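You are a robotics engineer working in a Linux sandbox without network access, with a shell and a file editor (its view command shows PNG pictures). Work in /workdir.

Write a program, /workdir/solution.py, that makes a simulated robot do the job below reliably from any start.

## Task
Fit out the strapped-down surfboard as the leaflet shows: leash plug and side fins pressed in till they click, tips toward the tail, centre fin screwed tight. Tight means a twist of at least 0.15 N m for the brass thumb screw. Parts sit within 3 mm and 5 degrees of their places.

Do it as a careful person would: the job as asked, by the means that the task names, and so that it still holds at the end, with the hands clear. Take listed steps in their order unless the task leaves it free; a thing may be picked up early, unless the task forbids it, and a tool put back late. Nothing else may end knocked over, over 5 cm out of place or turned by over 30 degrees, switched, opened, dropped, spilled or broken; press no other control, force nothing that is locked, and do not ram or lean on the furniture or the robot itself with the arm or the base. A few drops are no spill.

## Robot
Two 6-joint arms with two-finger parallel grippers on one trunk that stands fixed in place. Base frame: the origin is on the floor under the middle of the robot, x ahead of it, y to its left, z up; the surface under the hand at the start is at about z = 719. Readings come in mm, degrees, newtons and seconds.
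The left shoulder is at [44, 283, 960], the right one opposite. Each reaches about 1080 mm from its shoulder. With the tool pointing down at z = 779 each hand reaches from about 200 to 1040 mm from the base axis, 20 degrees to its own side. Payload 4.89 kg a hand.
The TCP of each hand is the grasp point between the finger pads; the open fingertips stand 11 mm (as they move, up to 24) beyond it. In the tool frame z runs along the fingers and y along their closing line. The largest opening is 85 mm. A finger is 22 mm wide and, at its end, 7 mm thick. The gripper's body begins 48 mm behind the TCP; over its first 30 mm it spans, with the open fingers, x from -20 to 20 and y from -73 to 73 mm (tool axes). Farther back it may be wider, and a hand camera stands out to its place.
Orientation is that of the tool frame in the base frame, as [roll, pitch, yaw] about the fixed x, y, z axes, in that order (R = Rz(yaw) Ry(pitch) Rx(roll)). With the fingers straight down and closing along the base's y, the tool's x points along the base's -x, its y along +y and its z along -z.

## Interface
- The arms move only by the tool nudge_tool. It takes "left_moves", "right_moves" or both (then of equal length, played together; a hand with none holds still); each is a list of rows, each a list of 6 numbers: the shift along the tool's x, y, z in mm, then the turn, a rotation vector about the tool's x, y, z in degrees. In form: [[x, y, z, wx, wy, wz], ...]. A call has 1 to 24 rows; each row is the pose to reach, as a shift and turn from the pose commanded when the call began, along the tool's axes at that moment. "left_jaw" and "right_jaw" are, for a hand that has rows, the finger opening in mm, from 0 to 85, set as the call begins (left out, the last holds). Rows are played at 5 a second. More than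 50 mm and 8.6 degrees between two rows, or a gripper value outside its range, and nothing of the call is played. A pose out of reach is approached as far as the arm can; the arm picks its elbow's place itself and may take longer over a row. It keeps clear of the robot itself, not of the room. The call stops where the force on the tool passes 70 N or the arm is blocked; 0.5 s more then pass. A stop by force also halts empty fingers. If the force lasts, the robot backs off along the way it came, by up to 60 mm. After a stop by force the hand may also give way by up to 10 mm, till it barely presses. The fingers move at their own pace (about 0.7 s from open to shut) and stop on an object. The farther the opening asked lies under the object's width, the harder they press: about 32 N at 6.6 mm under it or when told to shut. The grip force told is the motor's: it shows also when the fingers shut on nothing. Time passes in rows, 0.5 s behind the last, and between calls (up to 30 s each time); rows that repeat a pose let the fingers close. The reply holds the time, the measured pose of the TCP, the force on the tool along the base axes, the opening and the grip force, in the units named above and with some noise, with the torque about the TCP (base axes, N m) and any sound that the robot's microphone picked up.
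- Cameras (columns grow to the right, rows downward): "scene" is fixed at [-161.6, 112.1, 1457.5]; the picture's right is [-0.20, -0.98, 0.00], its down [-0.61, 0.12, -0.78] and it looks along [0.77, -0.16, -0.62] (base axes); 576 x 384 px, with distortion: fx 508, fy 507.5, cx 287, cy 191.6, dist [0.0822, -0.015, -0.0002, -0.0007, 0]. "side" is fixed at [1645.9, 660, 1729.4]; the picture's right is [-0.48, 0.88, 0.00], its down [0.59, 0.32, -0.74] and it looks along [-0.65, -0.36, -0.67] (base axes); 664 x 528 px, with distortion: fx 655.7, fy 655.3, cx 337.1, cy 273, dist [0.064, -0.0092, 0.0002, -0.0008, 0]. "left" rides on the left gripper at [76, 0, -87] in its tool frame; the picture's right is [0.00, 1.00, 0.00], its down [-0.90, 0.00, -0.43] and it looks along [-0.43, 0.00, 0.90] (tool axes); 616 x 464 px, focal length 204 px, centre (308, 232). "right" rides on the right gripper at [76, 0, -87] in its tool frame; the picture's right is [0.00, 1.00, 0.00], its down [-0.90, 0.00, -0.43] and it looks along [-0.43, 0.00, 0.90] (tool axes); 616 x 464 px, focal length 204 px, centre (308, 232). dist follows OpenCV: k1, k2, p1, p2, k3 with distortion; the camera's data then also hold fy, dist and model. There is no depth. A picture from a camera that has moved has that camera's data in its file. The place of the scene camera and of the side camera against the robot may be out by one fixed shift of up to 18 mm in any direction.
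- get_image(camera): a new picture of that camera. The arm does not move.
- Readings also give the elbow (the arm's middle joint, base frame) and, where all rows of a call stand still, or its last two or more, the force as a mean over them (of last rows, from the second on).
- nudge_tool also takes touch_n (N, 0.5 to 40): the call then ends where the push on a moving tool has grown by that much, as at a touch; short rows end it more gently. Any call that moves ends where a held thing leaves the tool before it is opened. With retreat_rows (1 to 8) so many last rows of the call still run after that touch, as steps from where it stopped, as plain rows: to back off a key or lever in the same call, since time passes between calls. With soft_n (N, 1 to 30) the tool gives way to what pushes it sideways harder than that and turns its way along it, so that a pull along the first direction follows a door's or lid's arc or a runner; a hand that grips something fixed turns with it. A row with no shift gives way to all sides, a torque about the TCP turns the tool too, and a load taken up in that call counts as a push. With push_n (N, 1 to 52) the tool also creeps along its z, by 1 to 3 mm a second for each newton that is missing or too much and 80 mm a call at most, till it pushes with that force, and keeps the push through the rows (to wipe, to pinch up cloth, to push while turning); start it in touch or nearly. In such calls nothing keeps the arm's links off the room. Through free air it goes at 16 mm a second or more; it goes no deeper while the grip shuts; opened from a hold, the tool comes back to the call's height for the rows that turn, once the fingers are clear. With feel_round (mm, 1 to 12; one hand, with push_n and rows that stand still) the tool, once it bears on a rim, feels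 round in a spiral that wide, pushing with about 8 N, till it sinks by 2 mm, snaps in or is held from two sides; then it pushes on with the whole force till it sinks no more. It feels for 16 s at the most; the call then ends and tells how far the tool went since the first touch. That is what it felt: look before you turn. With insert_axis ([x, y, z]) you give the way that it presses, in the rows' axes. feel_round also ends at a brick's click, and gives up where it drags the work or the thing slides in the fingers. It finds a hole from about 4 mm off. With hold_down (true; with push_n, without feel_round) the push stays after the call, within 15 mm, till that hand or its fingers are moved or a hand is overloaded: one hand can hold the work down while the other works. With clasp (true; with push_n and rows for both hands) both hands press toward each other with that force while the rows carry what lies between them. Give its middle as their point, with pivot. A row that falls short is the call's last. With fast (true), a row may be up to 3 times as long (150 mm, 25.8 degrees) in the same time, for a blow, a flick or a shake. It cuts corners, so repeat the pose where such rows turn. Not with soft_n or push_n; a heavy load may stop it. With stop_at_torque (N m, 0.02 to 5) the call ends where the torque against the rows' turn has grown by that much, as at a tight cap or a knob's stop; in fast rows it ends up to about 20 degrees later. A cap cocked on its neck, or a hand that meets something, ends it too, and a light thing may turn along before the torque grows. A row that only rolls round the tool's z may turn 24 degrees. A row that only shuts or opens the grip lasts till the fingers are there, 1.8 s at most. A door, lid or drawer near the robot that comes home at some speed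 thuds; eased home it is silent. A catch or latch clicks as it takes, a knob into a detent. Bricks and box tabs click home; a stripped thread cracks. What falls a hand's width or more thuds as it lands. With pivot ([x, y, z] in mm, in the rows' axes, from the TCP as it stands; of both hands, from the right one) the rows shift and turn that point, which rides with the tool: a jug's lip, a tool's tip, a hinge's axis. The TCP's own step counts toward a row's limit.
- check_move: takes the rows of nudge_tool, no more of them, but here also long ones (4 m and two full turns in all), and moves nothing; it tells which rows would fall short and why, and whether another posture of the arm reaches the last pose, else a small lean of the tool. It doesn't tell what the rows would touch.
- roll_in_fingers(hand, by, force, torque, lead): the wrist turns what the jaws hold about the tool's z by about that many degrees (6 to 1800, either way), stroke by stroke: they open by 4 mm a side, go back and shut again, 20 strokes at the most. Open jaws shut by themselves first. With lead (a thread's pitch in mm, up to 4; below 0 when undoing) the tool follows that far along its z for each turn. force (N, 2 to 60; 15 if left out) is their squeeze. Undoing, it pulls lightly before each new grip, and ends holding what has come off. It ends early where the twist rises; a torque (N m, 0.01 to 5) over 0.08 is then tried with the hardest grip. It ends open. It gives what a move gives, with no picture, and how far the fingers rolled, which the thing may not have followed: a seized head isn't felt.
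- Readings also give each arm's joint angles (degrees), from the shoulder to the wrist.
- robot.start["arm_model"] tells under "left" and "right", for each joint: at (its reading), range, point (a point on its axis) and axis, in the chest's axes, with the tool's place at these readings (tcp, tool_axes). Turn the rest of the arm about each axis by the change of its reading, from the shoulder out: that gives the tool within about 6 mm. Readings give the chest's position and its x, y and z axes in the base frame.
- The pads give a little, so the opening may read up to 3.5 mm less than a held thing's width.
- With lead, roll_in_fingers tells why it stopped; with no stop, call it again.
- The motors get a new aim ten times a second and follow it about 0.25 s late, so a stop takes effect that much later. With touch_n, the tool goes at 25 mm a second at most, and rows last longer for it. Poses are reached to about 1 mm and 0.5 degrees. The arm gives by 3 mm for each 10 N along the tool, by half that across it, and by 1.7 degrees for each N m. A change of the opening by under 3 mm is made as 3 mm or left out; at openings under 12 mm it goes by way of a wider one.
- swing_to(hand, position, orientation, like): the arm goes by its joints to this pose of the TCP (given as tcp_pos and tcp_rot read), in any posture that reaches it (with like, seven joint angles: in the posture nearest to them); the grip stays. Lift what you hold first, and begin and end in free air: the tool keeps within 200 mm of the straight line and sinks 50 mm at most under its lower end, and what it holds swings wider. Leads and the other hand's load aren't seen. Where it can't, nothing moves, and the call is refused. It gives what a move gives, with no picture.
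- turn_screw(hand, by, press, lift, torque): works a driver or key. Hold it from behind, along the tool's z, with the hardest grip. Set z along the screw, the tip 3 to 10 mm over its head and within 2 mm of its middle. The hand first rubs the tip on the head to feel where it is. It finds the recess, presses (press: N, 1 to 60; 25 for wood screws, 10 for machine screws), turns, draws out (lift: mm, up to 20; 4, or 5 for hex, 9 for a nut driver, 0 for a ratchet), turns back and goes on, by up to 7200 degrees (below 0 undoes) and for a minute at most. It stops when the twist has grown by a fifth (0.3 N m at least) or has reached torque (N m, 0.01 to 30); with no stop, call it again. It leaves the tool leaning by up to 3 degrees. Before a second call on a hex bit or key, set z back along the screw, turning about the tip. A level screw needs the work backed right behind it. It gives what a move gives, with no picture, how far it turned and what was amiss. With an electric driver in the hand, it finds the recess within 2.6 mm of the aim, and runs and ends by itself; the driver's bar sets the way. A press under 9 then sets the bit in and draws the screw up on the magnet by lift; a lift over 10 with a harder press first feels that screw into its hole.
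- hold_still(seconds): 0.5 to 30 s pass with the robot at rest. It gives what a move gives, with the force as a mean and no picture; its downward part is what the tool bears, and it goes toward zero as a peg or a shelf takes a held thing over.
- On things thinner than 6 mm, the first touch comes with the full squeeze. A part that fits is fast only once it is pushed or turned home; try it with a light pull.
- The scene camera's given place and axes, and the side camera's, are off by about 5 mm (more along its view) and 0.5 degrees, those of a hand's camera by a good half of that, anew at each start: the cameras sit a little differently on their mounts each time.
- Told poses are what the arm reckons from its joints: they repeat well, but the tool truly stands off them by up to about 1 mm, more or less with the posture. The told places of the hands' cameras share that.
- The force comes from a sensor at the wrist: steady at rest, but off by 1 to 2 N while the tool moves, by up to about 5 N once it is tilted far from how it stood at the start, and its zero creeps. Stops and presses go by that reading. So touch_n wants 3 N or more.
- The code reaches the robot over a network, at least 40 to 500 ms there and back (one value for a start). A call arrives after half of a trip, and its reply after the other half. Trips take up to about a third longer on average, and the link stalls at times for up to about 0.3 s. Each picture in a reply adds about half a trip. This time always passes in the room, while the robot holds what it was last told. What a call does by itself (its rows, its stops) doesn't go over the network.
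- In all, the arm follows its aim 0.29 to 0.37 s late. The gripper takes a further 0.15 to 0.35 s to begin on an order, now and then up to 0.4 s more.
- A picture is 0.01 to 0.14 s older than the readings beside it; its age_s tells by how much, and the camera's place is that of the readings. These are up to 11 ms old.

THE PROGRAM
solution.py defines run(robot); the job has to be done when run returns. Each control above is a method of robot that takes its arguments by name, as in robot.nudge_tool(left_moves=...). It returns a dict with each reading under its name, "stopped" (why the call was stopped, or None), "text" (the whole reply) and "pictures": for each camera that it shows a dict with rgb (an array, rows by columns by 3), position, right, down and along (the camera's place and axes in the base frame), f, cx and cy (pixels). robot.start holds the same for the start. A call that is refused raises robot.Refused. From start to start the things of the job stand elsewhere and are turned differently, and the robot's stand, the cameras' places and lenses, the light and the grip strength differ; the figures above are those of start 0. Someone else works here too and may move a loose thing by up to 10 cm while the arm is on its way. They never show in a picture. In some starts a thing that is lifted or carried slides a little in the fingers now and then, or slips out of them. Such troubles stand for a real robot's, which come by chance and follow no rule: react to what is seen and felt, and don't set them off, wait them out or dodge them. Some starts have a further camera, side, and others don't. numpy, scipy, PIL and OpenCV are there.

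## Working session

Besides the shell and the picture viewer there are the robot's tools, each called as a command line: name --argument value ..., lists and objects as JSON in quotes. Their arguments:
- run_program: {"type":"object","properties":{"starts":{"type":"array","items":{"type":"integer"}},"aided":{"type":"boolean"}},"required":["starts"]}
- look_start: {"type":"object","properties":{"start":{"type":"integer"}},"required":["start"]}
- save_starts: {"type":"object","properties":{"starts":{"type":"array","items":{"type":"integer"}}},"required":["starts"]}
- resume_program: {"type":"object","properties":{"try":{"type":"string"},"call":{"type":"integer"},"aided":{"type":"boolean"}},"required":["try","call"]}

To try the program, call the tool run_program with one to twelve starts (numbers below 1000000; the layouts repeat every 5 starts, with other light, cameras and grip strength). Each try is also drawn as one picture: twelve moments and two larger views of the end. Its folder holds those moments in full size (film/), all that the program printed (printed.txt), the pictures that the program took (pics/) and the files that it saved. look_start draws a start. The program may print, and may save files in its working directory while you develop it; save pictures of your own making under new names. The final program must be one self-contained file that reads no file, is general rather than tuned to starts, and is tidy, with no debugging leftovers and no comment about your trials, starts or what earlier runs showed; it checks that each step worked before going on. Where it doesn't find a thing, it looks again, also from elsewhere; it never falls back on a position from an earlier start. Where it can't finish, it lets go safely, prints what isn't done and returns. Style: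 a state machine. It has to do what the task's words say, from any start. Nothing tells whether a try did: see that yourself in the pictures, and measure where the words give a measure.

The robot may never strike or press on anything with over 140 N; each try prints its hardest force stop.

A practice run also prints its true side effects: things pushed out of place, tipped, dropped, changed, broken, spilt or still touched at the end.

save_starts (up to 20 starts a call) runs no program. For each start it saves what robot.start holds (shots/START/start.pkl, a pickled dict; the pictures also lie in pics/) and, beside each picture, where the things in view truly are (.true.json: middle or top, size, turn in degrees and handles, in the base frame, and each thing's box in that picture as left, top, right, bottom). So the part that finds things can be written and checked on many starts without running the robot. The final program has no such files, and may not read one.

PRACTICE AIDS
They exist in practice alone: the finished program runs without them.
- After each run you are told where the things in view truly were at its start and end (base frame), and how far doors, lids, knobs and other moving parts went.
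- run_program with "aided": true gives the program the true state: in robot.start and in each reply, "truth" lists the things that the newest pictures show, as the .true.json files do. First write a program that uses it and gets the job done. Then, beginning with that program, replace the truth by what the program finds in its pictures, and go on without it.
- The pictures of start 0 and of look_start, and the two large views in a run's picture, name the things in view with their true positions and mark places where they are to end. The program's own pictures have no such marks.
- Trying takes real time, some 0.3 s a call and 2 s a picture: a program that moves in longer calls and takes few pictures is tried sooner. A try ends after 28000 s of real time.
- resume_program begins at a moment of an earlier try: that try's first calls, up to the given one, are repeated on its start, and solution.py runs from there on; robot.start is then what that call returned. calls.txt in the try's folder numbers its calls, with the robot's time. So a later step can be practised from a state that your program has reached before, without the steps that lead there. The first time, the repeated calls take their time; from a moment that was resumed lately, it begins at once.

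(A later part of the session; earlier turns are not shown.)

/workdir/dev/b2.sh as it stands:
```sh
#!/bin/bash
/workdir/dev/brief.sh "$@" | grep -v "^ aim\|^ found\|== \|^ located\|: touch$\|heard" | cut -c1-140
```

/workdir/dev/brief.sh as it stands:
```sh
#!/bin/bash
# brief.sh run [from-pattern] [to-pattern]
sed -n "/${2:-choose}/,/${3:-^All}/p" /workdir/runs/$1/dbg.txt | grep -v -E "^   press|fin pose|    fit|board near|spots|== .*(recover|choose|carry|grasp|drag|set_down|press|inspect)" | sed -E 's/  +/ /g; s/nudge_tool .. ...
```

```bash
cd /workdir && cat src/4_plan.py
```

```text
# ------------------------------------------------------------------------------ planning

# hold: the tool's pose in the part's frame.  The hand comes and goes along its z by `run_in`.
# Only a `firm` grip is used to press a fin home; one that `drags` bears on the part and never shuts.
Grip = namedtuple("Grip", "hold opening width run_in cost firm by_edges drags", defaults=[True, False, False])
# A pose at which a part is let go, in the board's frame, with its foot `sunk` into the board.
Place = namedtuple("Place", "pose sunk final cost", defaults=[0, False, 0])
Move = namedtuple("Move", "cost arm grip source place")
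Step = namedtuple("Step", "name shape x y")
BRUSH = 3.5             # how far the balls round a hand may cut into something, where nothing else will do
LAST_RESORT = 5000      # what that costs


class Part:
    def __init__(self, shape, where, slot=None):
        self.shape, self.pose, self.slot = shape, where, slot
        self.first_pose = where
        self.suspects = []
        self.turn_seen = self.fastened = self.fitted = False
        self.askew = False      # its lie is known too roughly for a grip by its edges to bring it into a mouth


def leaflet(far):
    """The steps in their order; of each pair of fins, the one beyond the centre fin comes first."""
    return [Step("leash plug", PLUG, 0, 0), Step("centre fin", TEAL, -113.1, 0), Step("thumb screw", SCREW, -201.1, 0),
            Step("far front fin", ORANGE, -300, 135 * far), Step("near front fin", ORANGE, -300, -135 * far),
            Step("far rear fin", YELLOW, -150, 110 * far), Step("near rear fin", YELLOW, -150, -110 * far)]


def face_grips(fin):
    """Pinches of the blade's middle or tip, leaning toward nose or tail, with the palm clear."""
    for firm, lean, turn in itertools.product((True, False), range(-60, 61, 5), (0, 180)):
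        x, z, cost = (0.1, 0.62, 0) if firm else (0.34, 0.85, 220)
        hold = pose(x * fin.height, 0, z * fin.height, ry=lean) @ DOWN @ pose(rz=turn)
        edge = apply(inv(hold), fin.hull)
        back = max(0, -38 - edge[np.abs(edge[:, 0]) < 35, 2].min())
        run_in = 30 - edge[:, 2].min() - back
        yield Grip(hold @ pose(z=-back), 26, (1.5, 9.0), run_in, cost + abs(lean) + turn / 3, firm)


def edge_grips(fin):
    """Grips across the blade from either side, at its middle or near its tip.

    The blade tapers, so that it squeezes out unless the fingers reach well past it.
    """
    middle, tip = (fin.chord, fin.chord_width), (fin.tip_chord, fin.tip_width)
    kinds = [(middle, 50, 2 + fingertip(fin.chord_width), 150), (middle, 50, 15.5, 500), (middle, 60, 13, 500),
             (middle, 70, 10.5, 500), (middle, 90, 10, 600), (tip, 70, 13, 900), (tip, 90, 11, 900), (tip, 110, 9, 900)]
    kinds += [(middle, lean, 10, 1300) for lean in (30, 40, 50, 110, 130)]
    for ((chord, width), lean, bite, cost), side, turn in itertools.product(kinds, (1, -1), (90, -90)):
        hold = chord @ pose(rx=side * lean) @ DOWN @ pose(z=bite - fingertip(width), rz=turn)
        yield Grip(hold, min(85, width + 22), (0.75 * width, 1.15 * width + 2), 37 + bite,
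                   cost + 20 * (side * turn > 0), bite > 16, True)


def flat_grips(fin):
    """A blade that lies flat is too thin to pinch; so its tab or tongue is pinched, or the fingertips drag it."""
    tab, length, half = pose(z=-7), 2 * fin.half_tab, fin.thickness / 2
    kinds = [(tab, length - 18, length - 18, -half, 300)]
    kinds += [(fin.chord @ pose(z=-20, ry=turn), 28, 28, 0.5 - half, 400) for turn in (0, 60, 120)]
    kinds.append((fin.tip_chord @ pose(ry=90), 20, 20, -1.5, 900))
    if length < 75:
        kinds.append((tab, 85, length, half - 0.5, 300))
    if fin is TEAL:
        kinds.append((pose(-81, 0, -5, ry=90), 26, 6, half - 0.5, 300))
    for (frame, opening, width, bite, cost), lean, side, turn in itertools.product(
            kinds, (45, 65, 85, 125, 140), (1, -1), (90, -90)):
        corner = pose(0, side * 11 * np.sign(90 - lean), fingertip(width))
        hold = frame @ pose(y=side * bite, rx=side * lean) @ DOWN @ inv(corner) @ pose(rz=turn)
        yield Grip(hold, opening, (width - 4, width + 4), 50, cost + abs(lean - 85), False, False, bite < 0)


def round_grips(shape):
    """Grips across the head from above, from aside or from below, with the fingertips off the ground."""
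    tips = [(0, -13, 0), (10, -12.5, 0), (20, -11, 0), (30, -9, 1), (45, -7, 1.5), (65, -4.5, 4),
            (90, -shape.head / 2, 6), (115, -13.5, 4), (135, -11.7, 4.6), (150, -7.5, 1.5), (180, -4, 0)]
    for (lean, z, beyond), turn, flip in itertools.product(tips, range(0, 180, 30 if shape is PLUG else 180), (0, 180)):
        hold = pose(z=z, rz=turn) @ pose(ry=lean) @ DOWN @ pose(z=beyond - fingertip(24), rz=flip)
        yield Grip(hold, 38, (20.0, 27.0), 26, 2 * min(lean, 45) + turn / 6)


def skew_grips(shape):
    """Grips aslant or end to end, which only serve to fetch a lying plug or screw out of a corner."""
    tips = [(45, 1), (65, 4), (90, 6), (115, 4), (135, 1)]
    for (lean, beyond), skew, flip in itertools.product(tips, (-60, -30, 30, 60, 90), (0, 180)):
        hold = pose(*shape.middle, rx=skew) @ pose(ry=lean) @ DOWN @ pose(z=beyond - fingertip(24), rz=flip)
        width = 2 * np.abs(apply(inv(hold), shape.hull)[:, 1]).max()
        yield Grip(hold, round(width) + 11, (11.0, 35.0), 26, 600 + abs(skew), False, True)


def grips_for(shape):
    if isinstance(shape, Fin):
        return [*face_grips(shape), *edge_grips(shape), *flat_grips(shape)]
    return [*round_grips(shape), *skew_grips(shape)]


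def alike(shape, where):
    """The poses that come to the same for a round part that stands on an end."""
    if isinstance(shape, Fin) or abs(where[2, 2]) < 0.9:
        return [where]
    return [where @ pose(rz=turn) for turn in range(0, 360, 180 if shape is PLUG and where[2, 2] > 0 else 20)]


def laid_flat(fin, frame):
    """A fin on either face, with its chord across the origin of a level frame and its tip toward the frame's x."""
    return [frame @ pose(z=fin.thickness / 2, ry=90) @ pose(rz=side) @ inv(fin.chord) for side in (90, -90)]


def drag_path(fin, start, end):
    middle = pose(*fin.middle)
    return [row @ inv(middle) for row in rows_through([start @ middle, end @ middle], 15)]


class Bench:
    """What is known of the workplace, and the ways that the arms may take through it."""

    def __init__(self, arms, board):
        self.arms, self.board = arms, board
        self.rack = None
        self.table_edge = np.inf    # how far from the board's middle the table ends on the robot's side
        self.parts = []

    def stock_rack(self, rack, order):
        self.rack = rack
        self.parts = [Part(fin, rack @ pose(y=y), y) for y, fin in zip(RACK_SLOTS, order)]

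    def find_table_edge(self, views):
        y = -self.far_side * STRAP_ANCHOR
        edge = line_edges((80, y, -BOARD_OVER_TABLE), (400, y, -BOARD_OVER_TABLE), (0, np.sign(y), 0), 4)
        fit = fit_pose([(view, edge, any_edge) for view in views], self.board, (0, 15, 0, 0, 0, 0), (10, 4, 2))
        print('Edge', six(inv(self.board) @ fit.pose)[1], round(fit.share, 2), fit.count)  # DBG
        if fit.count > 60:
            self.table_edge = abs(y + (inv(self.board) @ fit.pose)[1, 3])

    def other(self, arm):
        return self.arms[1 - self.arms.index(arm)]

    @property
    def table(self):
        return self.board[2, 3] - BOARD_OVER_TABLE

    @property
    def far_side(self):
        return -np.sign(inv(self.board)[1, 3])

    def outside(self, points):
        """How far points lie outside the table, the board and the rack, seen from above."""
        x, y, _ = np.moveaxis(apply(inv(self.board), points), -1, 0)
        table = -self.far_side * y - self.table_edge
        board = np.maximum(np.abs(y) - np.interp(x, *BOARD_PLAN), x - BOARD_PLAN[0][-1])
        x, y, _ = np.moveaxis(apply(inv(self.rack), points), -1, 0)
        return table, board, np.max([RACK_PLAN[0][0] - x, x - RACK_PLAN[0][1], np.abs(y) - RACK_PLAN[1][1]], axis=0)

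    def ground(self, points):
        """The points of the board, the rack or the table under these."""
        _, off_board, off_rack = self.outside(points)
        on_board = (off_board < 0) & (points[..., 2] > self.board[2, 3] - BOARD_THICKNESS)
        height = np.select([on_board, off_rack < 0], [self.board[2, 3], self.rack[2, 3] - 1], self.table)
        return points * (1, 1, 0) + height[..., None] * UP

    def mask(self, view, sought, point):
        """Hides what could cover the part sought at a point, or be taken for it."""
        eye = view.camera[:3, 3]
        over = placed(self.board, np.r_[point[:2], self.board[2, 3]])
        deck = self.ground(level_grid(over, 0.7 * norm(point - eye), 4))
        deck = deck[deck[..., 2] > point[2] + BOARD_THICKNESS]
        if len(deck):
            view.hide(np.vstack([deck, deck - 30 * UP]), 2)
        for part in self.parts:
            nearer = norm(apply(part.pose, part.shape.middle) - eye) < norm(point - eye)
            if part is not sought and (nearer or part.shape is sought.shape or isinstance(sought.shape, Round)):
                view.hide(apply(part.pose, part.shape.crown), 2)
        return view

    def fit_loose(self, views, shape, guess, **options):
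        fit = fit_loose_fin if isinstance(shape, Fin) else fit_loose_round
        return fit(views, shape, guess, self.ground(apply(guess, shape.balance))[2], **options)

    def over_mouth(self, point):
        offsets = np.abs(apply(inv(self.board), point)[:2] - FLANGES[:, :2])
        return np.all(offsets < FLANGES[:, 2:] / 2 - 5, axis=1).any() or self.outside(point)[2] < 0

    def find(self, views, shape, point, half, hunches):
        """The best fit for a part that lies anyhow within `half` of a point, or else at one of these poses.

        Where nothing fits, it is the likeliest pose, with no share.
        """
        def judged(guess):
            fit = self.fit_loose(views, shape, guess)
            middle = apply(fit.pose, shape.middle)
            over = apply(fit.pose, shape.hull)[:, 2].min() - self.ground(middle)[2]
            lowest = -26 if isinstance(shape, Fin) else -5 - self.over_mouth(middle) * (shape.depth - shape.seated - 2)
            painted = paint_share(views, shape, fit.pose, 0.8 * shape.crown + 0.2 * shape.middle) > 0.25
            return fit if fit.count > 50 and painted and not -60 < over < lowest else Fit(guess, 0.0, 0)

        if len(views) < 2:
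            return Fit(hunches[0], 0.0, 0)
        ground = self.ground(level_grid(placed(self.board, point), half, 3))
        if isinstance(shape, Fin):
            fits = [judged(where) for where in fin_poses(views, shape, ground, self.board) + hunches]
        else:
            spots = round_spots(views, shape, ground)
            fits = [judged(where) for spot in spots[:3] for where in resting_poses(shape, spot, shape.rests)]
            fits += map(judged, hunches)
            if len(spots) and best_of(fits).share < 0.8:
                cocked = best_of(map(judged, resting_poses(shape, spots[0], COCKED)))
                fits.append(judged(judged(cocked.pose).pose))
        for fit in sorted(fits, key=lambda fit: -fit.count * (2 - 1 / max(fit.share, 0.01)))[:3]: print('    fit', round(fit.share, 2), fit.count, six(inv(self.board) @ fit.pose), round(tilt(fit.pose)))  # DBG
        return best_of(fits)

    def clearances(self, balls, ignore, others=None):
        """The least room from balls to each of the table, board, rack, leaflet, all parts but one and other balls."""
        centres = balls[:, :3]
        x, y, z = apply(inv(self.board), centres).T
        off_table, off_board, off_rack = self.outside(centres)
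        before_leaflet = 185 + 0.35 * z - self.far_side * y
        rooms = [np.maximum(off_table - 25, np.clip(off_table, z + BOARD_OVER_TABLE, z + BOARD_OVER_TABLE + 14)),
                 np.max([off_board, z, -BOARD_THICKNESS - z], axis=0),
                 np.maximum(off_rack, centres[:, 2] - self.rack[2, 3] + 1),
                 np.max([before_leaflet, z - 185, -130 - x], axis=0)]
        hulls = np.vstack([apply(where, part.shape.hull)
                           for part in self.parts if part is not ignore for where in [part.pose] + part.suspects])
        rooms.append(cKDTree(hulls, balanced_tree=False).query(centres)[0] - 3)
        if others is not None:
            rooms.append(np.min(norm(centres[:, None] - others[:, :3], axis=2) - others[:, 3], axis=1))
        return np.min(rooms - balls[:, 3], axis=1)

    def room(self, arm, tools, opening, part=None, held=None, alone=False):
        """The least room round the arm, and round the part if it is held and may sag, at these poses.

        The other arm counts as it stands, or at its rest if this one is to work alone.
        """
        balls = [arm.posture(tool, opening).balls for tool in tools]
        if held is not None:
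            sag = UP * (22 if isinstance(part.shape, Fin) else 0)
            balls += [np.insert(apply(tool @ held, part.shape.hull) - sag, 3, 3, axis=1) for tool in tools]
        other = self.other(arm)
        keep_out = other.keep_out_at_rest if alone else other.keep_out(other.aim)
        return min(self.clearances(np.vstack(balls), part, keep_out))

    def way_over(self, arm, corners, floor, margin, room):
        """The lowest way over a line of poses that keeps above a floor; None if there is none."""
        stations = corners[:1]
        for corner in corners[1:]:
            stations += arm.sweep(stations[-1], corner)
        line = stations[:1] + rows_through(stations, 28)

        def lifted(tool, height):
            return arm.within_reach(raised(tool, height - tool[2, 3]), 2)

        heights = np.r_[line[0][2, 3], np.full(len(line) - 2, floor), line[-1][2, 3]]
        for i, tool in enumerate(line):
            while (lack := margin - room([lifted(tool, heights[i])])) > 0:
                heights[i] += max(lack, 6)
                if heights[i] > floor + 500:
                    return None
        heights = np.minimum(np.maximum.accumulate(heights), np.maximum.accumulate(heights[::-1])[::-1])
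        way = [*map(lifted, line, ndimage.maximum_filter(heights, 3)), corners[-1]]
        rows = rows_through(corners[:1] + way, 28)
        clear = room(rows) > min(0, room(corners[:1]) - 1, max(-10, room(corners[-1:]) - 1))
        return way if clear and all(arm.reaches(row, 0, 0) for row in rows[2:]) else None

    def route(self, arm, goal, opening, part=None, held=None):
        """A clear way to a pose, or None.  A part is carried low and along the fins, so that it could not fall far."""
        def room(tools):
            return self.room(arm, tools, opening, part, held)

        def risk(way):
            points = np.array([tool[:3, 3] for tool in [start] + way])
            drops = (points - self.ground(points))[:, 2]
            return norm(np.diff(points, axis=0), axis=1) @ (20 + drops[1:] - min(drops[0], drops[-1]))

        def over(tool, x, y):
            return placed(tool, apply(self.board, (x, y, 0)))

        def drawn_in(tool):
            return pose(*140 * unit((arm.base - tool[:3, 3]) * (1, 1, 0))) @ tool

        def ways(detours, floors, margin):
            for floor, detour in itertools.product(floors, detours):
                if way := self.way_over(arm, [start, *detour, goal], floor, margin, room):
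                    yield way

        start = arm.aim
        low, high = sorted((start[2, 3], goal[2, 3]))
        if held is not None:
            (x, y, _), (goal_x, goal_y, _) = apply(inv(self.board), [start[:3, 3], goal[:3, 3]])
            lanes = [[over(goal, min(x, 140), lane), over(goal, goal_x, lane)] for lane in (goal_y, -95, -60, 60, 95)]
            lanes += [[over(start, min(x, 160), y), *lane] for lane in lanes]
            if best := min(ways([[], *lanes], [low], 13), key=risk, default=None):
                return best
        detours = [[], [drawn_in(goal)], [drawn_in(start)], [drawn_in(start), drawn_in(goal)],
                   [arm.upright(arm.base + (520, 0, 140))]]
        sidesteps = [[pose(*way) @ start] for way in ring_edges((0, 0, 0), 90, 6)[:, 0]]
        return next(itertools.chain(ways(detours, (high, low), 20), ways(sidesteps, [low], 3)), None)

    def lookout(self, arms, point, wishes, taken, nearest, part):
        """An arm and a free pose with a plain sight of a point, from near a direction wished and from none taken."""
        options = []
        for distance, slant, bearing, side in itertools.product(
                nearest + np.arange(0, 200, 60), (55, 40, 22), range(0, 360, 20), (1, -1)):
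            frame = placed(self.board, point) @ pose(rz=bearing)
            eye = apply(frame @ pose(rx=side * slant), UP * distance)
            tool = placed(frame @ pose(rx=side * max(0, slant - 38)) @ DOWN, eye)
            tool = tool @ pose(*-CAMERA + (distance / 6, 0, 0))
            astray = np.arccos(min(1, np.max(unit(np.array(wishes)) @ unit(eye - point))))
            options += [(astray + distance / 300 + np.dot(gap(arm.aim, tool), (1 / 2000, 1 / 400)), arm, tool)
                        for arm in arms if all(other @ unit(eye - point) < 0.93 for other in taken)]
        for _, arm, tool in sorted(options, key=lambda option: option[0]):
            if arm.reaches(tool, 12) and self.room(arm, [tool], 85) > 24:
                sight = np.insert(np.linspace(point, apply(tool, CAMERA), 20)[2:], 3, 5, axis=1)
                other = self.other(arm)
                if min(self.clearances(sight, part, other.keep_out(other.aim))) > 0 and self.route(arm, tool, 85):
                    return arm, tool
        return None

    def places(self, step, part):
        """A part's own place, then those from which it can be taken anew, by another grip or hand.

        The plug is keyed; so one that has toppled is first to be stood on the board, where its bar shows.
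        """
        shape, far = step.shape, self.far_side
        sunk = shape.depth - shape.standing
        places = [Place(pose(step.x, step.y, shape.standing), sunk, True)]
        if isinstance(shape, Round):
            lying = [Place(where) for where in resting_poses(shape, np.array([step.x - 80, -55 * far, -1]), shape.rests)
                     if apply(where, shape.hull)[:, 2].min() > -4]
            return lying if shape is PLUG and not part.turn_seen else places + lying
        if step.y * far > 0:
            places.append(Place(pose(step.x, -step.y, shape.standing), sunk))
        places.append(Place(inv(self.board) @ part.first_pose, sunk))
        if shape is not TEAL:
            places += [Place(place.pose @ pose(rz=180), sunk) for place in places]
        frames = [edge @ pose(x=0.19 * shape.height) for edge in self.edges()]
        frames += [pose(-310, 70 * far, rz=turn) @ pose(x=20) for turn in range(0, 360, 60)]
        lying = [Place(where, cost=150 * self.off_table(apply(frame, (60, 0, 0))))
                 for frame in frames for where in laid_flat(shape, frame)]
        if abs(part.pose[2, 1]) > 0.85:
            flat = inv(self.board) @ self.flattened(shape, part.pose) @ pose(*shape.middle)
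            lying += [Place(flat @ pose(x, 0, z, ry=turn) @ pose(*-shape.middle))
                      for x, z, turn in itertools.product((-60, 0, 60), (-90, -40, 50), (-70, 0, 70))]
        return places + [place for place in lying if min(self.elbow_room(part, [self.board @ place.pose])) > 2]

    def edges(self):
        """Level frames on the edges of the board, the table and the rack, with x pointing outward."""
        far = self.far_side
        rail = np.array([(x, -far * np.interp(x, *BOARD_PLAN)) for x in range(-410, 0, 65)])
        edges = [pose(*(a + b) / 2, rz=heading(b - a) - 90 * far) for a, b in zip(rail, rail[1:])]
        if self.table_edge < np.inf:
            edges += [pose(x, -far * self.table_edge, -BOARD_OVER_TABLE, rz=-90 * far) for x in (100, 150)]
        return edges + [inv(self.board) @ self.rack @ pose(x, y, -1, rz=180 * (x < 0))
                        for x in RACK_PLAN[0] for y in (-60, -20, 20, 60)]

    def off_table(self, point):
        """Whether a point in the board's frame may have no table under it."""
        return -self.far_side * point[1] > self.table_edge or apply(inv(self.rack) @ self.board, point)[0] > 90

    def flattened(self, fin, where):
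        """The pose in which a leaning fin would lie flat on what is under its tab."""
        return fin.flattened(where, self.ground(apply(where, -UP * fin.depth))[2])

    def elbow_room(self, part, poses, height=8):
        """The clearances beside a fin that lies flat at these poses, at this height over it."""
        points = np.vstack([apply(where, part.shape.hull) for where in poses]) + height * UP
        return self.clearances(np.insert(points, 3, 3, axis=1), part)

    def drag_cost(self, part, start, end):
        """What it costs to drag a part from pose to pose; infinite unless it lies flat, is borne and meets nothing.

        A fin that is propped up may be drawn off what lies under it.
        """
        fin = part.shape
        if isinstance(fin, Round) or start[2, 1] * end[2, 1] < 0.85 or abs(self.flattened(fin, start) - end)[2, 3] > 3:
            return np.inf
        path = drag_path(fin, start, end)
        borne = np.array([apply(where, [fin.balance, (-fin.half_tab, 0, -7), (fin.half_tab, 0, -7)])
                          for where in [start] + path])
        floors = np.array([self.table, self.board[2, 3], self.rack[2, 3]])
        overhang = self.outside(borne)[np.abs(floors - end[2, 3]).argmin()].max(axis=1)
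        height = 8 if abs(start[2, 1]) > 0.999 else 22
        tolerated = np.minimum(0, self.elbow_room(part, [start], height))
        clear = all(self.elbow_room(part, path[1:] + [end], height) > tolerated)
        return 5 * len(path) if clear and overhang.max() <= max(-6, overhang[0]) else np.inf

    def lift_off(self, shape, where):
        """The poses through which a part is taken up; one at or under the board's edge is first drawn out."""
        hull = apply(where, shape.hull)
        if hull[:, 2].min() < self.board[2, 3] - BOARD_THICKNESS and self.outside(hull)[1].min() < 10:
            ways = self.board[:3, 0], -self.far_side * self.board[:3, 1], self.far_side * self.board[:3, 1]
            for distance, way in itertools.product(range(20, 200, 10), ways):
                if self.outside(hull + distance * way)[1].min() > 25:
                    return [pose(*out * way + up * UP) @ where for out, up in ((0, 5), (distance, 5), (distance, 26))]
        return [raised(where, 26)]

    def strain(self, arm, grip, part, poses):
        """What it costs in reach and room to grip a part at the first pose and hold it at the others; or infinite."""
        tools = [where @ grip.hold for where in poses]
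        if tools[0][2, 2] > 0.1 or not arm.reaches(tools[0], 2):
            return np.inf
        shut = self.room(arm, tools, np.mean(grip.width), part, alone=True)
        if shut < -BRUSH:
            return np.inf
        coming = [tools[0] @ pose(z=-grip.run_in * share) for share in (0, 0.5, 1)]
        slack, roll, ease, *_ = zip(*map(arm.posture, coming + tools[1:]))
        if min(slack) < 2 or min(ease) < 1:
            return np.inf
        room = self.room(arm, coming, grip.opening, part, alone=True)
        lifted = tools[-1][2, 3] - tools[0][2, 3]
        column = [raised(tools[-1], height) for height in (-lifted / 2, 14, 28)]
        shut = min(shut, self.room(arm, column, np.mean(grip.width), part, alone=True))
        if min(room, shut) < -BRUSH:
            return np.inf
        brushes = min(room, shut) < 0
        return 2 * max(0, 14 - slack[-1]) + 4 * max(0, 6 - room) + abs(roll[-1]) / 20 + LAST_RESORT * brushes

    def plan(self, part, places, shunned=(), in_hand=None):
        """The first move of the cheapest chain of moves that brings a part to the first of these places.

        shunned: poses of the tool at which grasps have failed; in_hand: the arm and grip that hold it now.
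        """
        holds = list(itertools.product(self.arms, grips_for(part.shape))) + [in_hand] * bool(in_hand)
        prices = np.array([200 + grip.cost for _, grip in holds])

        def strains(where, failed=()):
            poses = alike(part.shape, where)
            table = np.array([[self.strain(arm, grip, part, lift)
                               + sum(80 * np.exp(-gap(lift[0] @ grip.hold, tool)[1] / 30) for tool in failed)
                               for arm, grip in holds]
                              for lift in ([each] + self.lift_off(part.shape, each) for each in poses)])
            return table.min(axis=0), np.array(poses)[table.argmin(axis=0)]

        def drags(start):
            costs = [self.drag_cost(part, start, self.board @ place.pose) for place in places]
            return np.where([grip.drags for _, grip in holds], np.c_[costs], 0)

        here, sources = strains(part.pose, shunned)
        if in_hand:
            here = np.r_[np.full(len(holds) - 1, np.inf), 0]
        there, targets = map(np.array, zip(*(strains(self.board @ place.pose) for place in places)))
        there += [[place.cost / 2] for place in places]
        hops = np.min(there[:, None] + there + prices + [drags(self.board @ place.pose) for place in places], axis=2)
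        to_go = np.r_[0, np.full(len(places) - 1, np.inf)]
        for _ in places:
            to_go = np.minimum(to_go, np.min(hops + to_go, axis=1))
        costs = here + prices + drags(part.pose) + there + to_go[:, None]
        if part.askew:
            costs += LAST_RESORT * np.outer([place.sunk > 0 for place in places], [grip.by_edges for _, grip in holds])
        i, j = np.unravel_index(costs.argmin(), costs.shape)
        return Move(costs[i, j], *holds[j], sources[j], places[i]._replace(pose=inv(self.board) @ targets[i, j]))
```

```bash
cd /workdir && dev/b2.sh 045_start127 "INJECT near front" "Not done" | head -30; echo; dev/b2.sh 045_start128 "INJECT near front" "Not done" | head -30; echo; dev/b2.sh 045_start129 "INJECT far front" "Not done" | head -40
```

```text
INJECT near front fin [-26 -66 132.]
CARRY: injected
Found orange 0.0 0 [-322 -357 -41.] E[523 251 771] y101 t126 f715 T[1007 140 865] y-99 t0 f801
Found orange 0.0 0 [366 39 -70.] E[809 -493 749] y-102 t15 f674 T[1007 140 865] y-99 t0 f801
Found orange 0.0 0 [-272 136 -15.] E[1004 122 804] y-105 t22 f730 T[1007 140 865] y-99 t0 f801
Found orange 0.0 0 [-108 -86 104.] E[760 -6.4 922] y-98 t0.1 f859 T[1007 140 865] y-99 t0 f801
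Found orange 0.0 0 [366 -123 -14.] E[650 -467 804] y-99 t11 f731 T[1007 140 865] y-99 t0 f801
Found orange 0.0 0 [-317 142 -10.] E[1016 165 807] y144 t78 f749 T[1007 140 865] y-99 t0 f801
Found orange 0.0 0 [363 -74 -86.] E[697 -472 725] y138 t104 f654 T[1007 140 865] y-99 t0 f801
Found orange 0.0 0 [-108 -86 104.] E[760 -6.4 922] y-98 t0.1 f859 T[1007 140 865] y-99 t0 f801
Found orange 0.0 0 [331 -67 -67.] E[711 -436 747] y62 t135 f719 T[1007 140 865] y-99 t0 f801
The orange is nowhere to be seen.
SKIP near front fin
Not done: near front fin, far rear fin, near rear fin

INJECT near front fin [148 -56 90.]
CARRY: injected
Found orange 0.82 240 [228 -108 -73.] E[653 -394 739] y-41 t75 f724 T[653 -393 740] y-42 t76 f721
near front fin right cost 1148 g300D lean 9 5 to [104 -189 -87.] 
 dragged 14 [0.92 -0.99 3.68] 71
Found orange 0.0 0 [315 22 -69.] E[758 -510 743] y-35 t72 f721 T[1015 52 862] y-104 t0 f798
Found orange 0.0 0 [391 -120 -56.] E[601 -546 760] y-103 t23 f681 T[1015 52 862] y-104 t0 f798
Found orange 0.0 0 [308 20 -58.] E[759 -503 754] y-29 t72 f727 T[1015 52 862] y-104 t0 f798
Found orange 0.0 0 [365 39 -26.] E[761 -561 789] y-104 t0.0 f725 T[1015 52 862] y-104 t0 f798
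Found orange 0.39 117 [304 27 -69.] E[767 -501 743] y-14 t90 f743 T[1015 52 862] y-104 t0 f798
Found orange 0.0 0 [-296 134 -3.] E[1013 59 812] y106 t57 f749 T[1015 52 862] y-104 t0 f798
Found orange 0.36 108 [304 29 -69.] E[769 -501 743] y-14 t90 f743 T[1015 52 862] y-104 t0 f798
Found orange 0.0 0 [-485 -278 -60.] E[662 340 755] y-123 t6.1 f690 T[1015 52 862] y-104 t0 f798
Found orange 0.34 99 [305 27 -69.] E[766 -501 743] y-14 t90 f743 T[1015 52 862] y-104 t0 f798
The orange is nowhere to be seen.
SKIP near front fin
Not done: near front fin, far rear fin, near rear fin

INJECT far front fin [234 4 58.]
CARRY: injected
Found orange 0.78 223 [205 86 -83.] E[670 -28 724] y-103 t99 f715 T[671 -29 726] y-103 t99 f699
far front fin right cost 1849 g300D lean 20 5 to [96 -192 -87.] 
 dragged 17 [0.52 -1.93 0.53] 70
Found orange 0.86 255 [184 96 -87.] E[690 -15 720] y-98 t90 f720 T[690 -16 721] y-98 t91 f716
far front fin right cost 1875 g300D lean 5 5 to [96 -192 -87.] 
 dragged 3 [7.15 2.18 4.98] 70
Found orange 0.91 266 [176 71 -87.] E[674 4.5 720] y-83 t90 f720 T[674 4 721] y-84 t91 f716
far front fin right cost 1909 g340D lean 35 35 to [146 -192 -87.] 
 dragged 6 [1.97 0.39 5.31] 70
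Found orange 0.8 231 [170 8 -87.] E[623 44 720] y-50 t90 f720 T[623 43 721] y-51 t91 f716
far front fin left cost 1881 g340D lean 35 35 to [146 -192 -87.] 
 dragged 20 [-0.75 0.13 7.5 ] 67
 #257  row 4 (left hand): the held thing left the tool
DRAG: the part slipped out of the left hand
Found orange 0.91 269 [152 -237 -87.] E[413 186 720] y79 t90 f720 T[415 185 721] y80 t91 f716
far front fin right cost 957 g500E lean 20 20 to [153 -283 -87.] 
 shut 63 34 [-0.43 -0.56 2.37] [0.6 -0.03 -0.92 -0.09 0.1 -0.04]
 in hand [0.65 0.56 -0.81 -0.33 0.41 0.44] 0.85
 expect E[381 254 739] y9.0 t90 f738 63 T[380 255 740] y9 t91 f735
Found orange 0.0 0 [333 -69 -74.] E[473 -58 731] y-77 t114 f671 T[542 -140 786] y-121 t0 f722
Found orange 0.0 0 [357 36 -78.] E[546 -134 728] y-70 t77 f677 T[542 -140 786] y-121 t0 f722
Found orange 0.0 0 [-47 185 -22.] E[882 138 782] y112 t99 f708 T[542 -140 786] y-121 t0 f722
Found orange 0.0 0 [112 -305 -87.] E[380 255 720] y9.0 t89 f720 T[542 -140 786] y-121 t0 f722
Found orange 0.0 0 [350 34 -79.] E[547 -127 731] y-115 t23 f667 T[542 -140 786] y-121 t0 f722
Found orange 0.0 0 [-576 -169 -1.] E[842 778 803] y1.9 t103 f727 T[773 493 1] y-115 t91 f-4
Found orange 0.0 0 [343 31 -85.] E[552 -113 722] y32 t126 f697 T[542 -140 786] y-121 t0 f722
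Found orange 0.0 0 [112 -305 -87.] E[380 255 720] y9.0 t89 f720 T[542 -140 786] y-121 t0 f722
Found orange 0.0 0 [-40 185 -26.] E[880 133 778] y72 t99 f707 T[542 -140 786] y-121 t0 f722
The orange is nowhere to be seen.
SKIP far front fin
Not done: far front fin, near front fin, far rear fin, near rear fin
```

```bash
cd /workdir && cat src/1_base.py; cat dev/ed.py dev/t_std.py dev/t_slips.py
```

```text
"""Fits out a strapped-down surfboard in the order of its leaflet.

Leash plug, centre fin, thumb screw, the two orange fins, the two yellow fins.  A state
machine (class Job) takes each part through fetching, carrying, entering, fastening and
inspecting.  Lengths are in mm, angles in degrees, and poses are 4 x 4 matrices.

The frames of the board, the rack and the fins have x toward the tail and z up.
"""
import itertools
from collections import namedtuple
from enum import Enum, auto
from functools import lru_cache

import cv2
import numpy as np
from numpy.linalg import inv, norm
from scipy import ndimage
from scipy.optimize import least_squares
from scipy.spatial import cKDTree
from scipy.spatial.transform import Rotation


class Trouble(Exception):
    """A step did not work out."""


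# ------------------------------------------------------------------------------ geometry

UP = np.array([0.0, 0.0, 1.0])


def pose(x=0.0, y=0.0, z=0.0, rx=0.0, ry=0.0, rz=0.0):
    """The pose with this shift and this rotation vector."""
    matrix = np.eye(4)
    matrix[:3, :3] = Rotation.from_rotvec([rx, ry, rz], degrees=True).as_matrix()
    matrix[:3, 3] = x, y, z
    return matrix


def six(matrix):
    """The shift and the rotation vector of a pose."""
    return np.r_[matrix[:3, 3], Rotation.from_matrix(matrix[:3, :3]).as_rotvec(degrees=True)]


def apply(matrix, points):
    return np.asarray(points, float) @ matrix[:3, :3].T + matrix[:3, 3]


def raised(matrix, height):
    return pose(z=height) @ matrix


def placed(matrix, point):
    """The same orientation at another point."""
    return pose(*(point - matrix[:3, 3])) @ matrix


def between(first, second, share):
    return first @ pose(*(six(inv(first) @ second) * share))


def gap(first, second):
    """The distance and the angle from one pose to another."""
    change = six(inv(first) @ second)
    return norm(change[:3]), norm(change[3:])


def unit(vectors):
    return vectors / (norm(vectors, axis=-1, keepdims=True) + 1e-12)


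def heading(vector):
    return np.degrees(np.arctan2(vector[1], vector[0]))


def tilt(matrix):
    return np.degrees(np.arccos(np.clip(matrix[2, 2], -1, 1)))


def wrap(angle, period=360.0):
    return (angle + period / 2) % period - period / 2


DOWN = pose(ry=180)


# -------------------------------------------------------------------------------- shapes
# An outline is an array (n, 3, 3): for each sample its point, tangent and outward direction.

def line_edges(start, end, outward, spacing):
    start, end = np.array(start, float), np.array(end, float)
    count = max(1, round(norm(end - start) / spacing))
    return np.array([(start + (end - start) * (i + 0.5) / count, unit(end - start), outward)
                     for i in range(count)])


def ring_edges(centre, radius, count):
    angles = (np.arange(count) + 0.5) * 2 * np.pi / count
    outward = np.c_[np.cos(angles), np.sin(angles), np.zeros(count)]
    return np.stack([outward * radius + centre, np.cross(UP, outward), outward], axis=1)


def box_edges(x, y, length, width, corner):
    """The straight sides of a level rectangle with rounded corners."""
    a, b = length / 2, width / 2
    sides = []
    for s in (1, -1):
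        sides.append(line_edges((x - a + corner, y + s * b, 0), (x + a - corner, y + s * b, 0), (0, s, 0), 5))
        sides.append(line_edges((x + s * a, y - b + corner, 0), (x + s * a, y + b - corner, 0), (s, 0, 0), 1.5))
    return np.vstack(sides)


def profile_edges(corners, spacing):
    """A line through (x, z) corners that runs clockwise round a fin seen from -y."""
    return np.vstack([line_edges((a[0], 0, a[1]), (b[0], 0, b[1]),
                                 unit(np.array([a[1] - b[1], 0, b[0] - a[0]])), spacing)
                      for a, b in zip(corners, corners[1:])])


def silhouette(profile, thickness, eye):
    """The samples of a plate's profile that are not seen edge on, each on the face that bounds the plate."""
    outline = profile[np.abs(unit(eye - profile[:, 0])[:, 1]) > 0.28]
    facing = np.sum((eye - outline[:, 0]) * outline[:, 2], axis=1)
    outline[:, 0, 1] = -np.sign(facing * eye[1]) * thickness / 2
    return outline


# The hue of a paint, how far it may stray, and the saturation under which a pixel is too dull for it.
Paint = namedtuple("Paint", "hue width dull")


class Fin:
    """A fin; its origin is the middle of the blade's foot, with the tab below it.

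    Of all parts: the foot lies `depth` under the origin and has surely entered its mouth once it
    is `entry` deep; the origin is `standing` over the board when stood in, and `seated` when home.
    """

    depth, entry, standing, seated = 15.0, 6.0, 1.2, 0.5

    def __init__(self, name, paint, scale, half_tab, thickness, tongue=()):
        self.name, self.paint, self.half_tab, self.thickness = name, paint, half_tab, thickness
        self.chord, self.chord_width = pose(18 * scale[0], 0, 62 * scale[1], ry=20), 63 * scale[0]
        self.tip_chord, self.tip_width = pose(42.9 * scale[0], 0, 90.2 * scale[1], ry=43), 38 * scale[0]
        blade = BLADE * scale
        self.height = blade[:, 1].max()
        tab = [(half_tab, -3), (half_tab, -self.depth), (-half_tab, -self.depth), *(tongue or [(-half_tab, -3)])]
        self.blade_edges, self.tab_edges = profile_edges(blade, 5), profile_edges(tab, 3)
        self.corners = np.insert(np.vstack([blade, tab]), 1, 0, axis=1)
        self.core = self.height * np.array([(x, 0, z) for x, z in (
            (-0.3, 0.12), (-0.15, 0.35), (0.0, 0.55), (0.2, 0.7), (0.4, 0.82), (0.55, 0.91), (0.22, 0.45))])
        self.middle = self.height * np.array([0.08, 0, 0.4])
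        self.balance = self.height * np.array([0.06, 0, 0.23])
        self.crown = self.blade_edges[:, 0]
        rim = np.vstack([self.blade_edges, self.tab_edges[::2]])
        self.inside = np.vstack([self.core, rim[::3, 0] - 4 * rim[::3, 2]])
        self.hull = np.vstack([self.middle + (rim[::skip, 0] - self.middle) * share
                               for skip, share in ((1, 1), (2, 0.75), (3, 0.5), (6, 0.25))])

    def outline(self, eye):
        return np.vstack([silhouette(self.blade_edges, 3.0, eye), silhouette(self.tab_edges, self.thickness, eye)])

    def flattened(self, where, floor):
        """The pose nearest to this one in which the fin lies flat on a floor of this height."""
        normal = UP * np.copysign(1, where[2, 1])
        along = unit(np.cross(normal, where[:3, 2]) + where[:3, 0] * (1, 1, 0))
        return pose(*where[:2, 3], floor + self.thickness / 2, rz=heading(along)) @ pose(rx=90 * normal[2])


class Round:
    """The plug or the screw; its origin is the middle of its top face, which shows a sharp ring.

    drums: radius, top and bottom of the head and of what lies below it.
    rests: for each way that it can lie, its tilt and the height of the head's middle.
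    """

    def __init__(self, name, paint, ring, drums, rests, entry, standing, seated):
        self.name, self.paint, self.drums, self.rests = name, paint, drums, rests
        self.depth, self.entry, self.standing, self.seated = -drums[-1][2], entry, standing, seated
        self.radius, self.head = drums[0][0], -drums[0][2]
        self.ring = ring_edges((0, 0, 0), ring, 40)
        self.core = ring_edges((0, 0, 0), 10.3, 9)[:, 0]
        self.middle = self.balance = -UP * self.head / 2
        self.crown = np.vstack([ring_edges((0, 0, z), self.radius, 12)[:, 0] for z in drums[0][1:]])
        self.hull = np.vstack([self.crown, -UP * self.depth])

    def outline(self, eye):
        """The drums' sides and the bounding half of each rim, but for what the head hides."""
        pieces = []
        across = unit(np.cross(UP, eye))
        for radius, top, bottom in self.drums:
            for z, end in ((top, 1), (bottom, -1)):
                rim = ring_edges((0, 0, z), radius, round(2 * radius))
                facing = np.sum(unit(eye - rim[:, 0]) * rim[:, 2], axis=1)
                pieces.append(rim[facing < 0 if end * (eye[2] - z) > 0 else facing > 0.2])
            if abs(unit(eye)[2]) < 0.75:
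                pieces += [line_edges(out * radius + UP * top, out * radius + UP * bottom, out, 2.5)
                           for out in (across, -across)]
        outline = np.vstack(pieces)
        rays = outline[:, :1] + unit(eye - outline[:, :1]) * np.arange(2, 40, 2)[:, None]
        in_head = (norm(rays[..., :2], axis=2) < self.radius - 0.5) & (rays[..., 2] < -2) & (rays[..., 2] > -self.head)
        return outline[~in_head.any(axis=1)]


BLADE = np.array([(-54.8, 0), (-45.1, 18.4), (-33.7, 38.3), (-19.9, 57.8), (-7.8, 71.3), (9.7, 86.4), (23.8, 95.3),
                  (40.9, 103.4), (56.5, 108.5), (69, 112.4), (75.8, 110.5), (77.3, 105.2), (70.9, 97.6), (61, 87.5),
                  (53, 77.7), (45.2, 63.1), (42.5, 47.9), (42.6, 33.4), (47.5, 14.4), (57.1, 0)])
ORANGE = Fin("orange side fin", Paint(17, 8, 0.45), (1, 1), 44, 6.6)
YELLOW = Fin("yellow side fin", Paint(43, 7, 0.5), (0.795, 0.811), 35, 6.6)
TEAL = Fin("teal centre fin", Paint(190, 22, 0.2), (1.073, 1.2), 50, 8.8, [(-50, -8), (-100, -8), (-100, -2)])
PLUG = Round("leash plug", Paint(2, 10, 0.3), 8.9, drums=[(11.9, -1.5, -18)],
             rests=[(0, 9), (180, 9), (90, 11.9)], entry=2.8, standing=14.0, seated=2.5)
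SCREW = Round("thumb screw", Paint(39, 10, 0.35), 10.8, drums=[(11.9, -1.5, -12), (5.5, -12, -19), (2, -19, -31)],
              rests=[(0, 13), (180, 6), (90, 11.9), (62, 13.3)], entry=4.0, standing=23.0, seated=18.2)
COCKED = [(lean, 7) for lean in (25, 50, 72, 115, 145)]

# The centre fin's tab runs on ahead of its blade as a tongue with the screw's hole.
TONGUE_EDGES = np.vstack([line_edges((-98, s * 4.4, -2), (-60, s * 4.4, -2), (0, s, 0), 3) for s in (1, -1)]
                         + [line_edges((-100, -3, -2), (-100, 3, -2), (-1, 0, 0), 1),
                            ring_edges((-88, 0, -2), 2.3, 12) * [[1], [1], [-1]]])

# The board's origin is the middle of the plug's cup.  Flanges: x, y, length, width.
FLANGES = np.array([(0, 0, 35.8, 35.8), (-138.1, 0, 173.2, 31.5),
                    (-150, 110, 93.5, 29), (-150, -110, 93.5, 29),
                    (-300, 135, 111.4, 29), (-300, -135, 111.4, 29)])
BOARD_EDGES = np.vstack([ring_edges((0, 0, 0), FLANGES[0, 2] / 2, 32)]
                        + [box_edges(*flange, 9) for flange in FLANGES[1:]])
BOARD_PLAN = ((-1030, -800, -500, -320, -200, -110, -50, 10, 35), (60, 200, 218, 205, 185, 163, 141, 110, 85))
BOARD_THICKNESS = 55.0
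BOARD_OVER_TABLE = 90.7
STRAP_ANCHOR = 233.0    # the straps are bolted to the table's edge, this far beside the board's middle

# The rack's origin is the foot of the blade in its middle slot.
RACK_SLOTS = (-106, -53, 0, 53, 106)
RACK_BOLTS = [(x, y, -1) for x in (-60.2, 60.2) for y in (-118.5, 118.5)]
RACK_SCREW = (-97, -102, 18)
RACK_PLAN = ((-110, 70), (-127, 127))
RACK_OVER_TABLE = 19.0

def sub(f,a,b):
    s=open(f).read(); assert s.count(a)==1,(f,a,s.count(a)); open(f,'w').write(s.replace(a,b))
def cut(f,a,b,new):
    s=open(f).read(); i=s.index(a); j=s.index(b,i) if b else len(s); open(f,'w').write(s[:i]+new+s[j:])
BASE,ARM,VIS,PLAN,JOB=('/workdir/src/'+f for f in ('1_base.py','2_arm.py','3_vision.py','4_plan.py','5_job.py'))
exec(open("/workdir/dev/t_drops.py").read().split("if __name__=='__main__':\n    try")[0])
def one(i): return [' '.join(chain2(*staged(i,k))) for k in range(7)]
if __name__=='__main__':
    for o in Pool().imap(one,range(5)): print(' | '.join(o))
import glob,re,collections
C=collections.defaultdict(lambda:[0,0])
for f in sorted(glob.glob('/workdir/runs/0[2-9]*/dbg.txt')):
    k=None;t=''
    for l in open(f):
        m=re.match(r'[Ff]ound.* E\[.*?\] y\S+ t(\d+)',l.strip())
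        if m: t=str(round(int(m[1])/30)*30)
        m=re.match(r'(.*?) (left|right) cost \d+ (g\w+)',l)
        if m: k=(m[1].split()[-1],m[3] if 'fin' not in m[1] or int(re.sub(r'\D','',m[3]))>125 else 'face',t if 'fin' not in m[1] else ''); t=''
        if l.startswith('  shut') and k: C[k][0]+=1
        if re.match(r'\w+: .*(slipped|not in the fingers)',l) and k and not inj: C[k][1]+=1
        if l.startswith('INJECT'): inj=True
        if l.startswith('  shut'): inj=False
for k in sorted(C): print(k,C[k])
```

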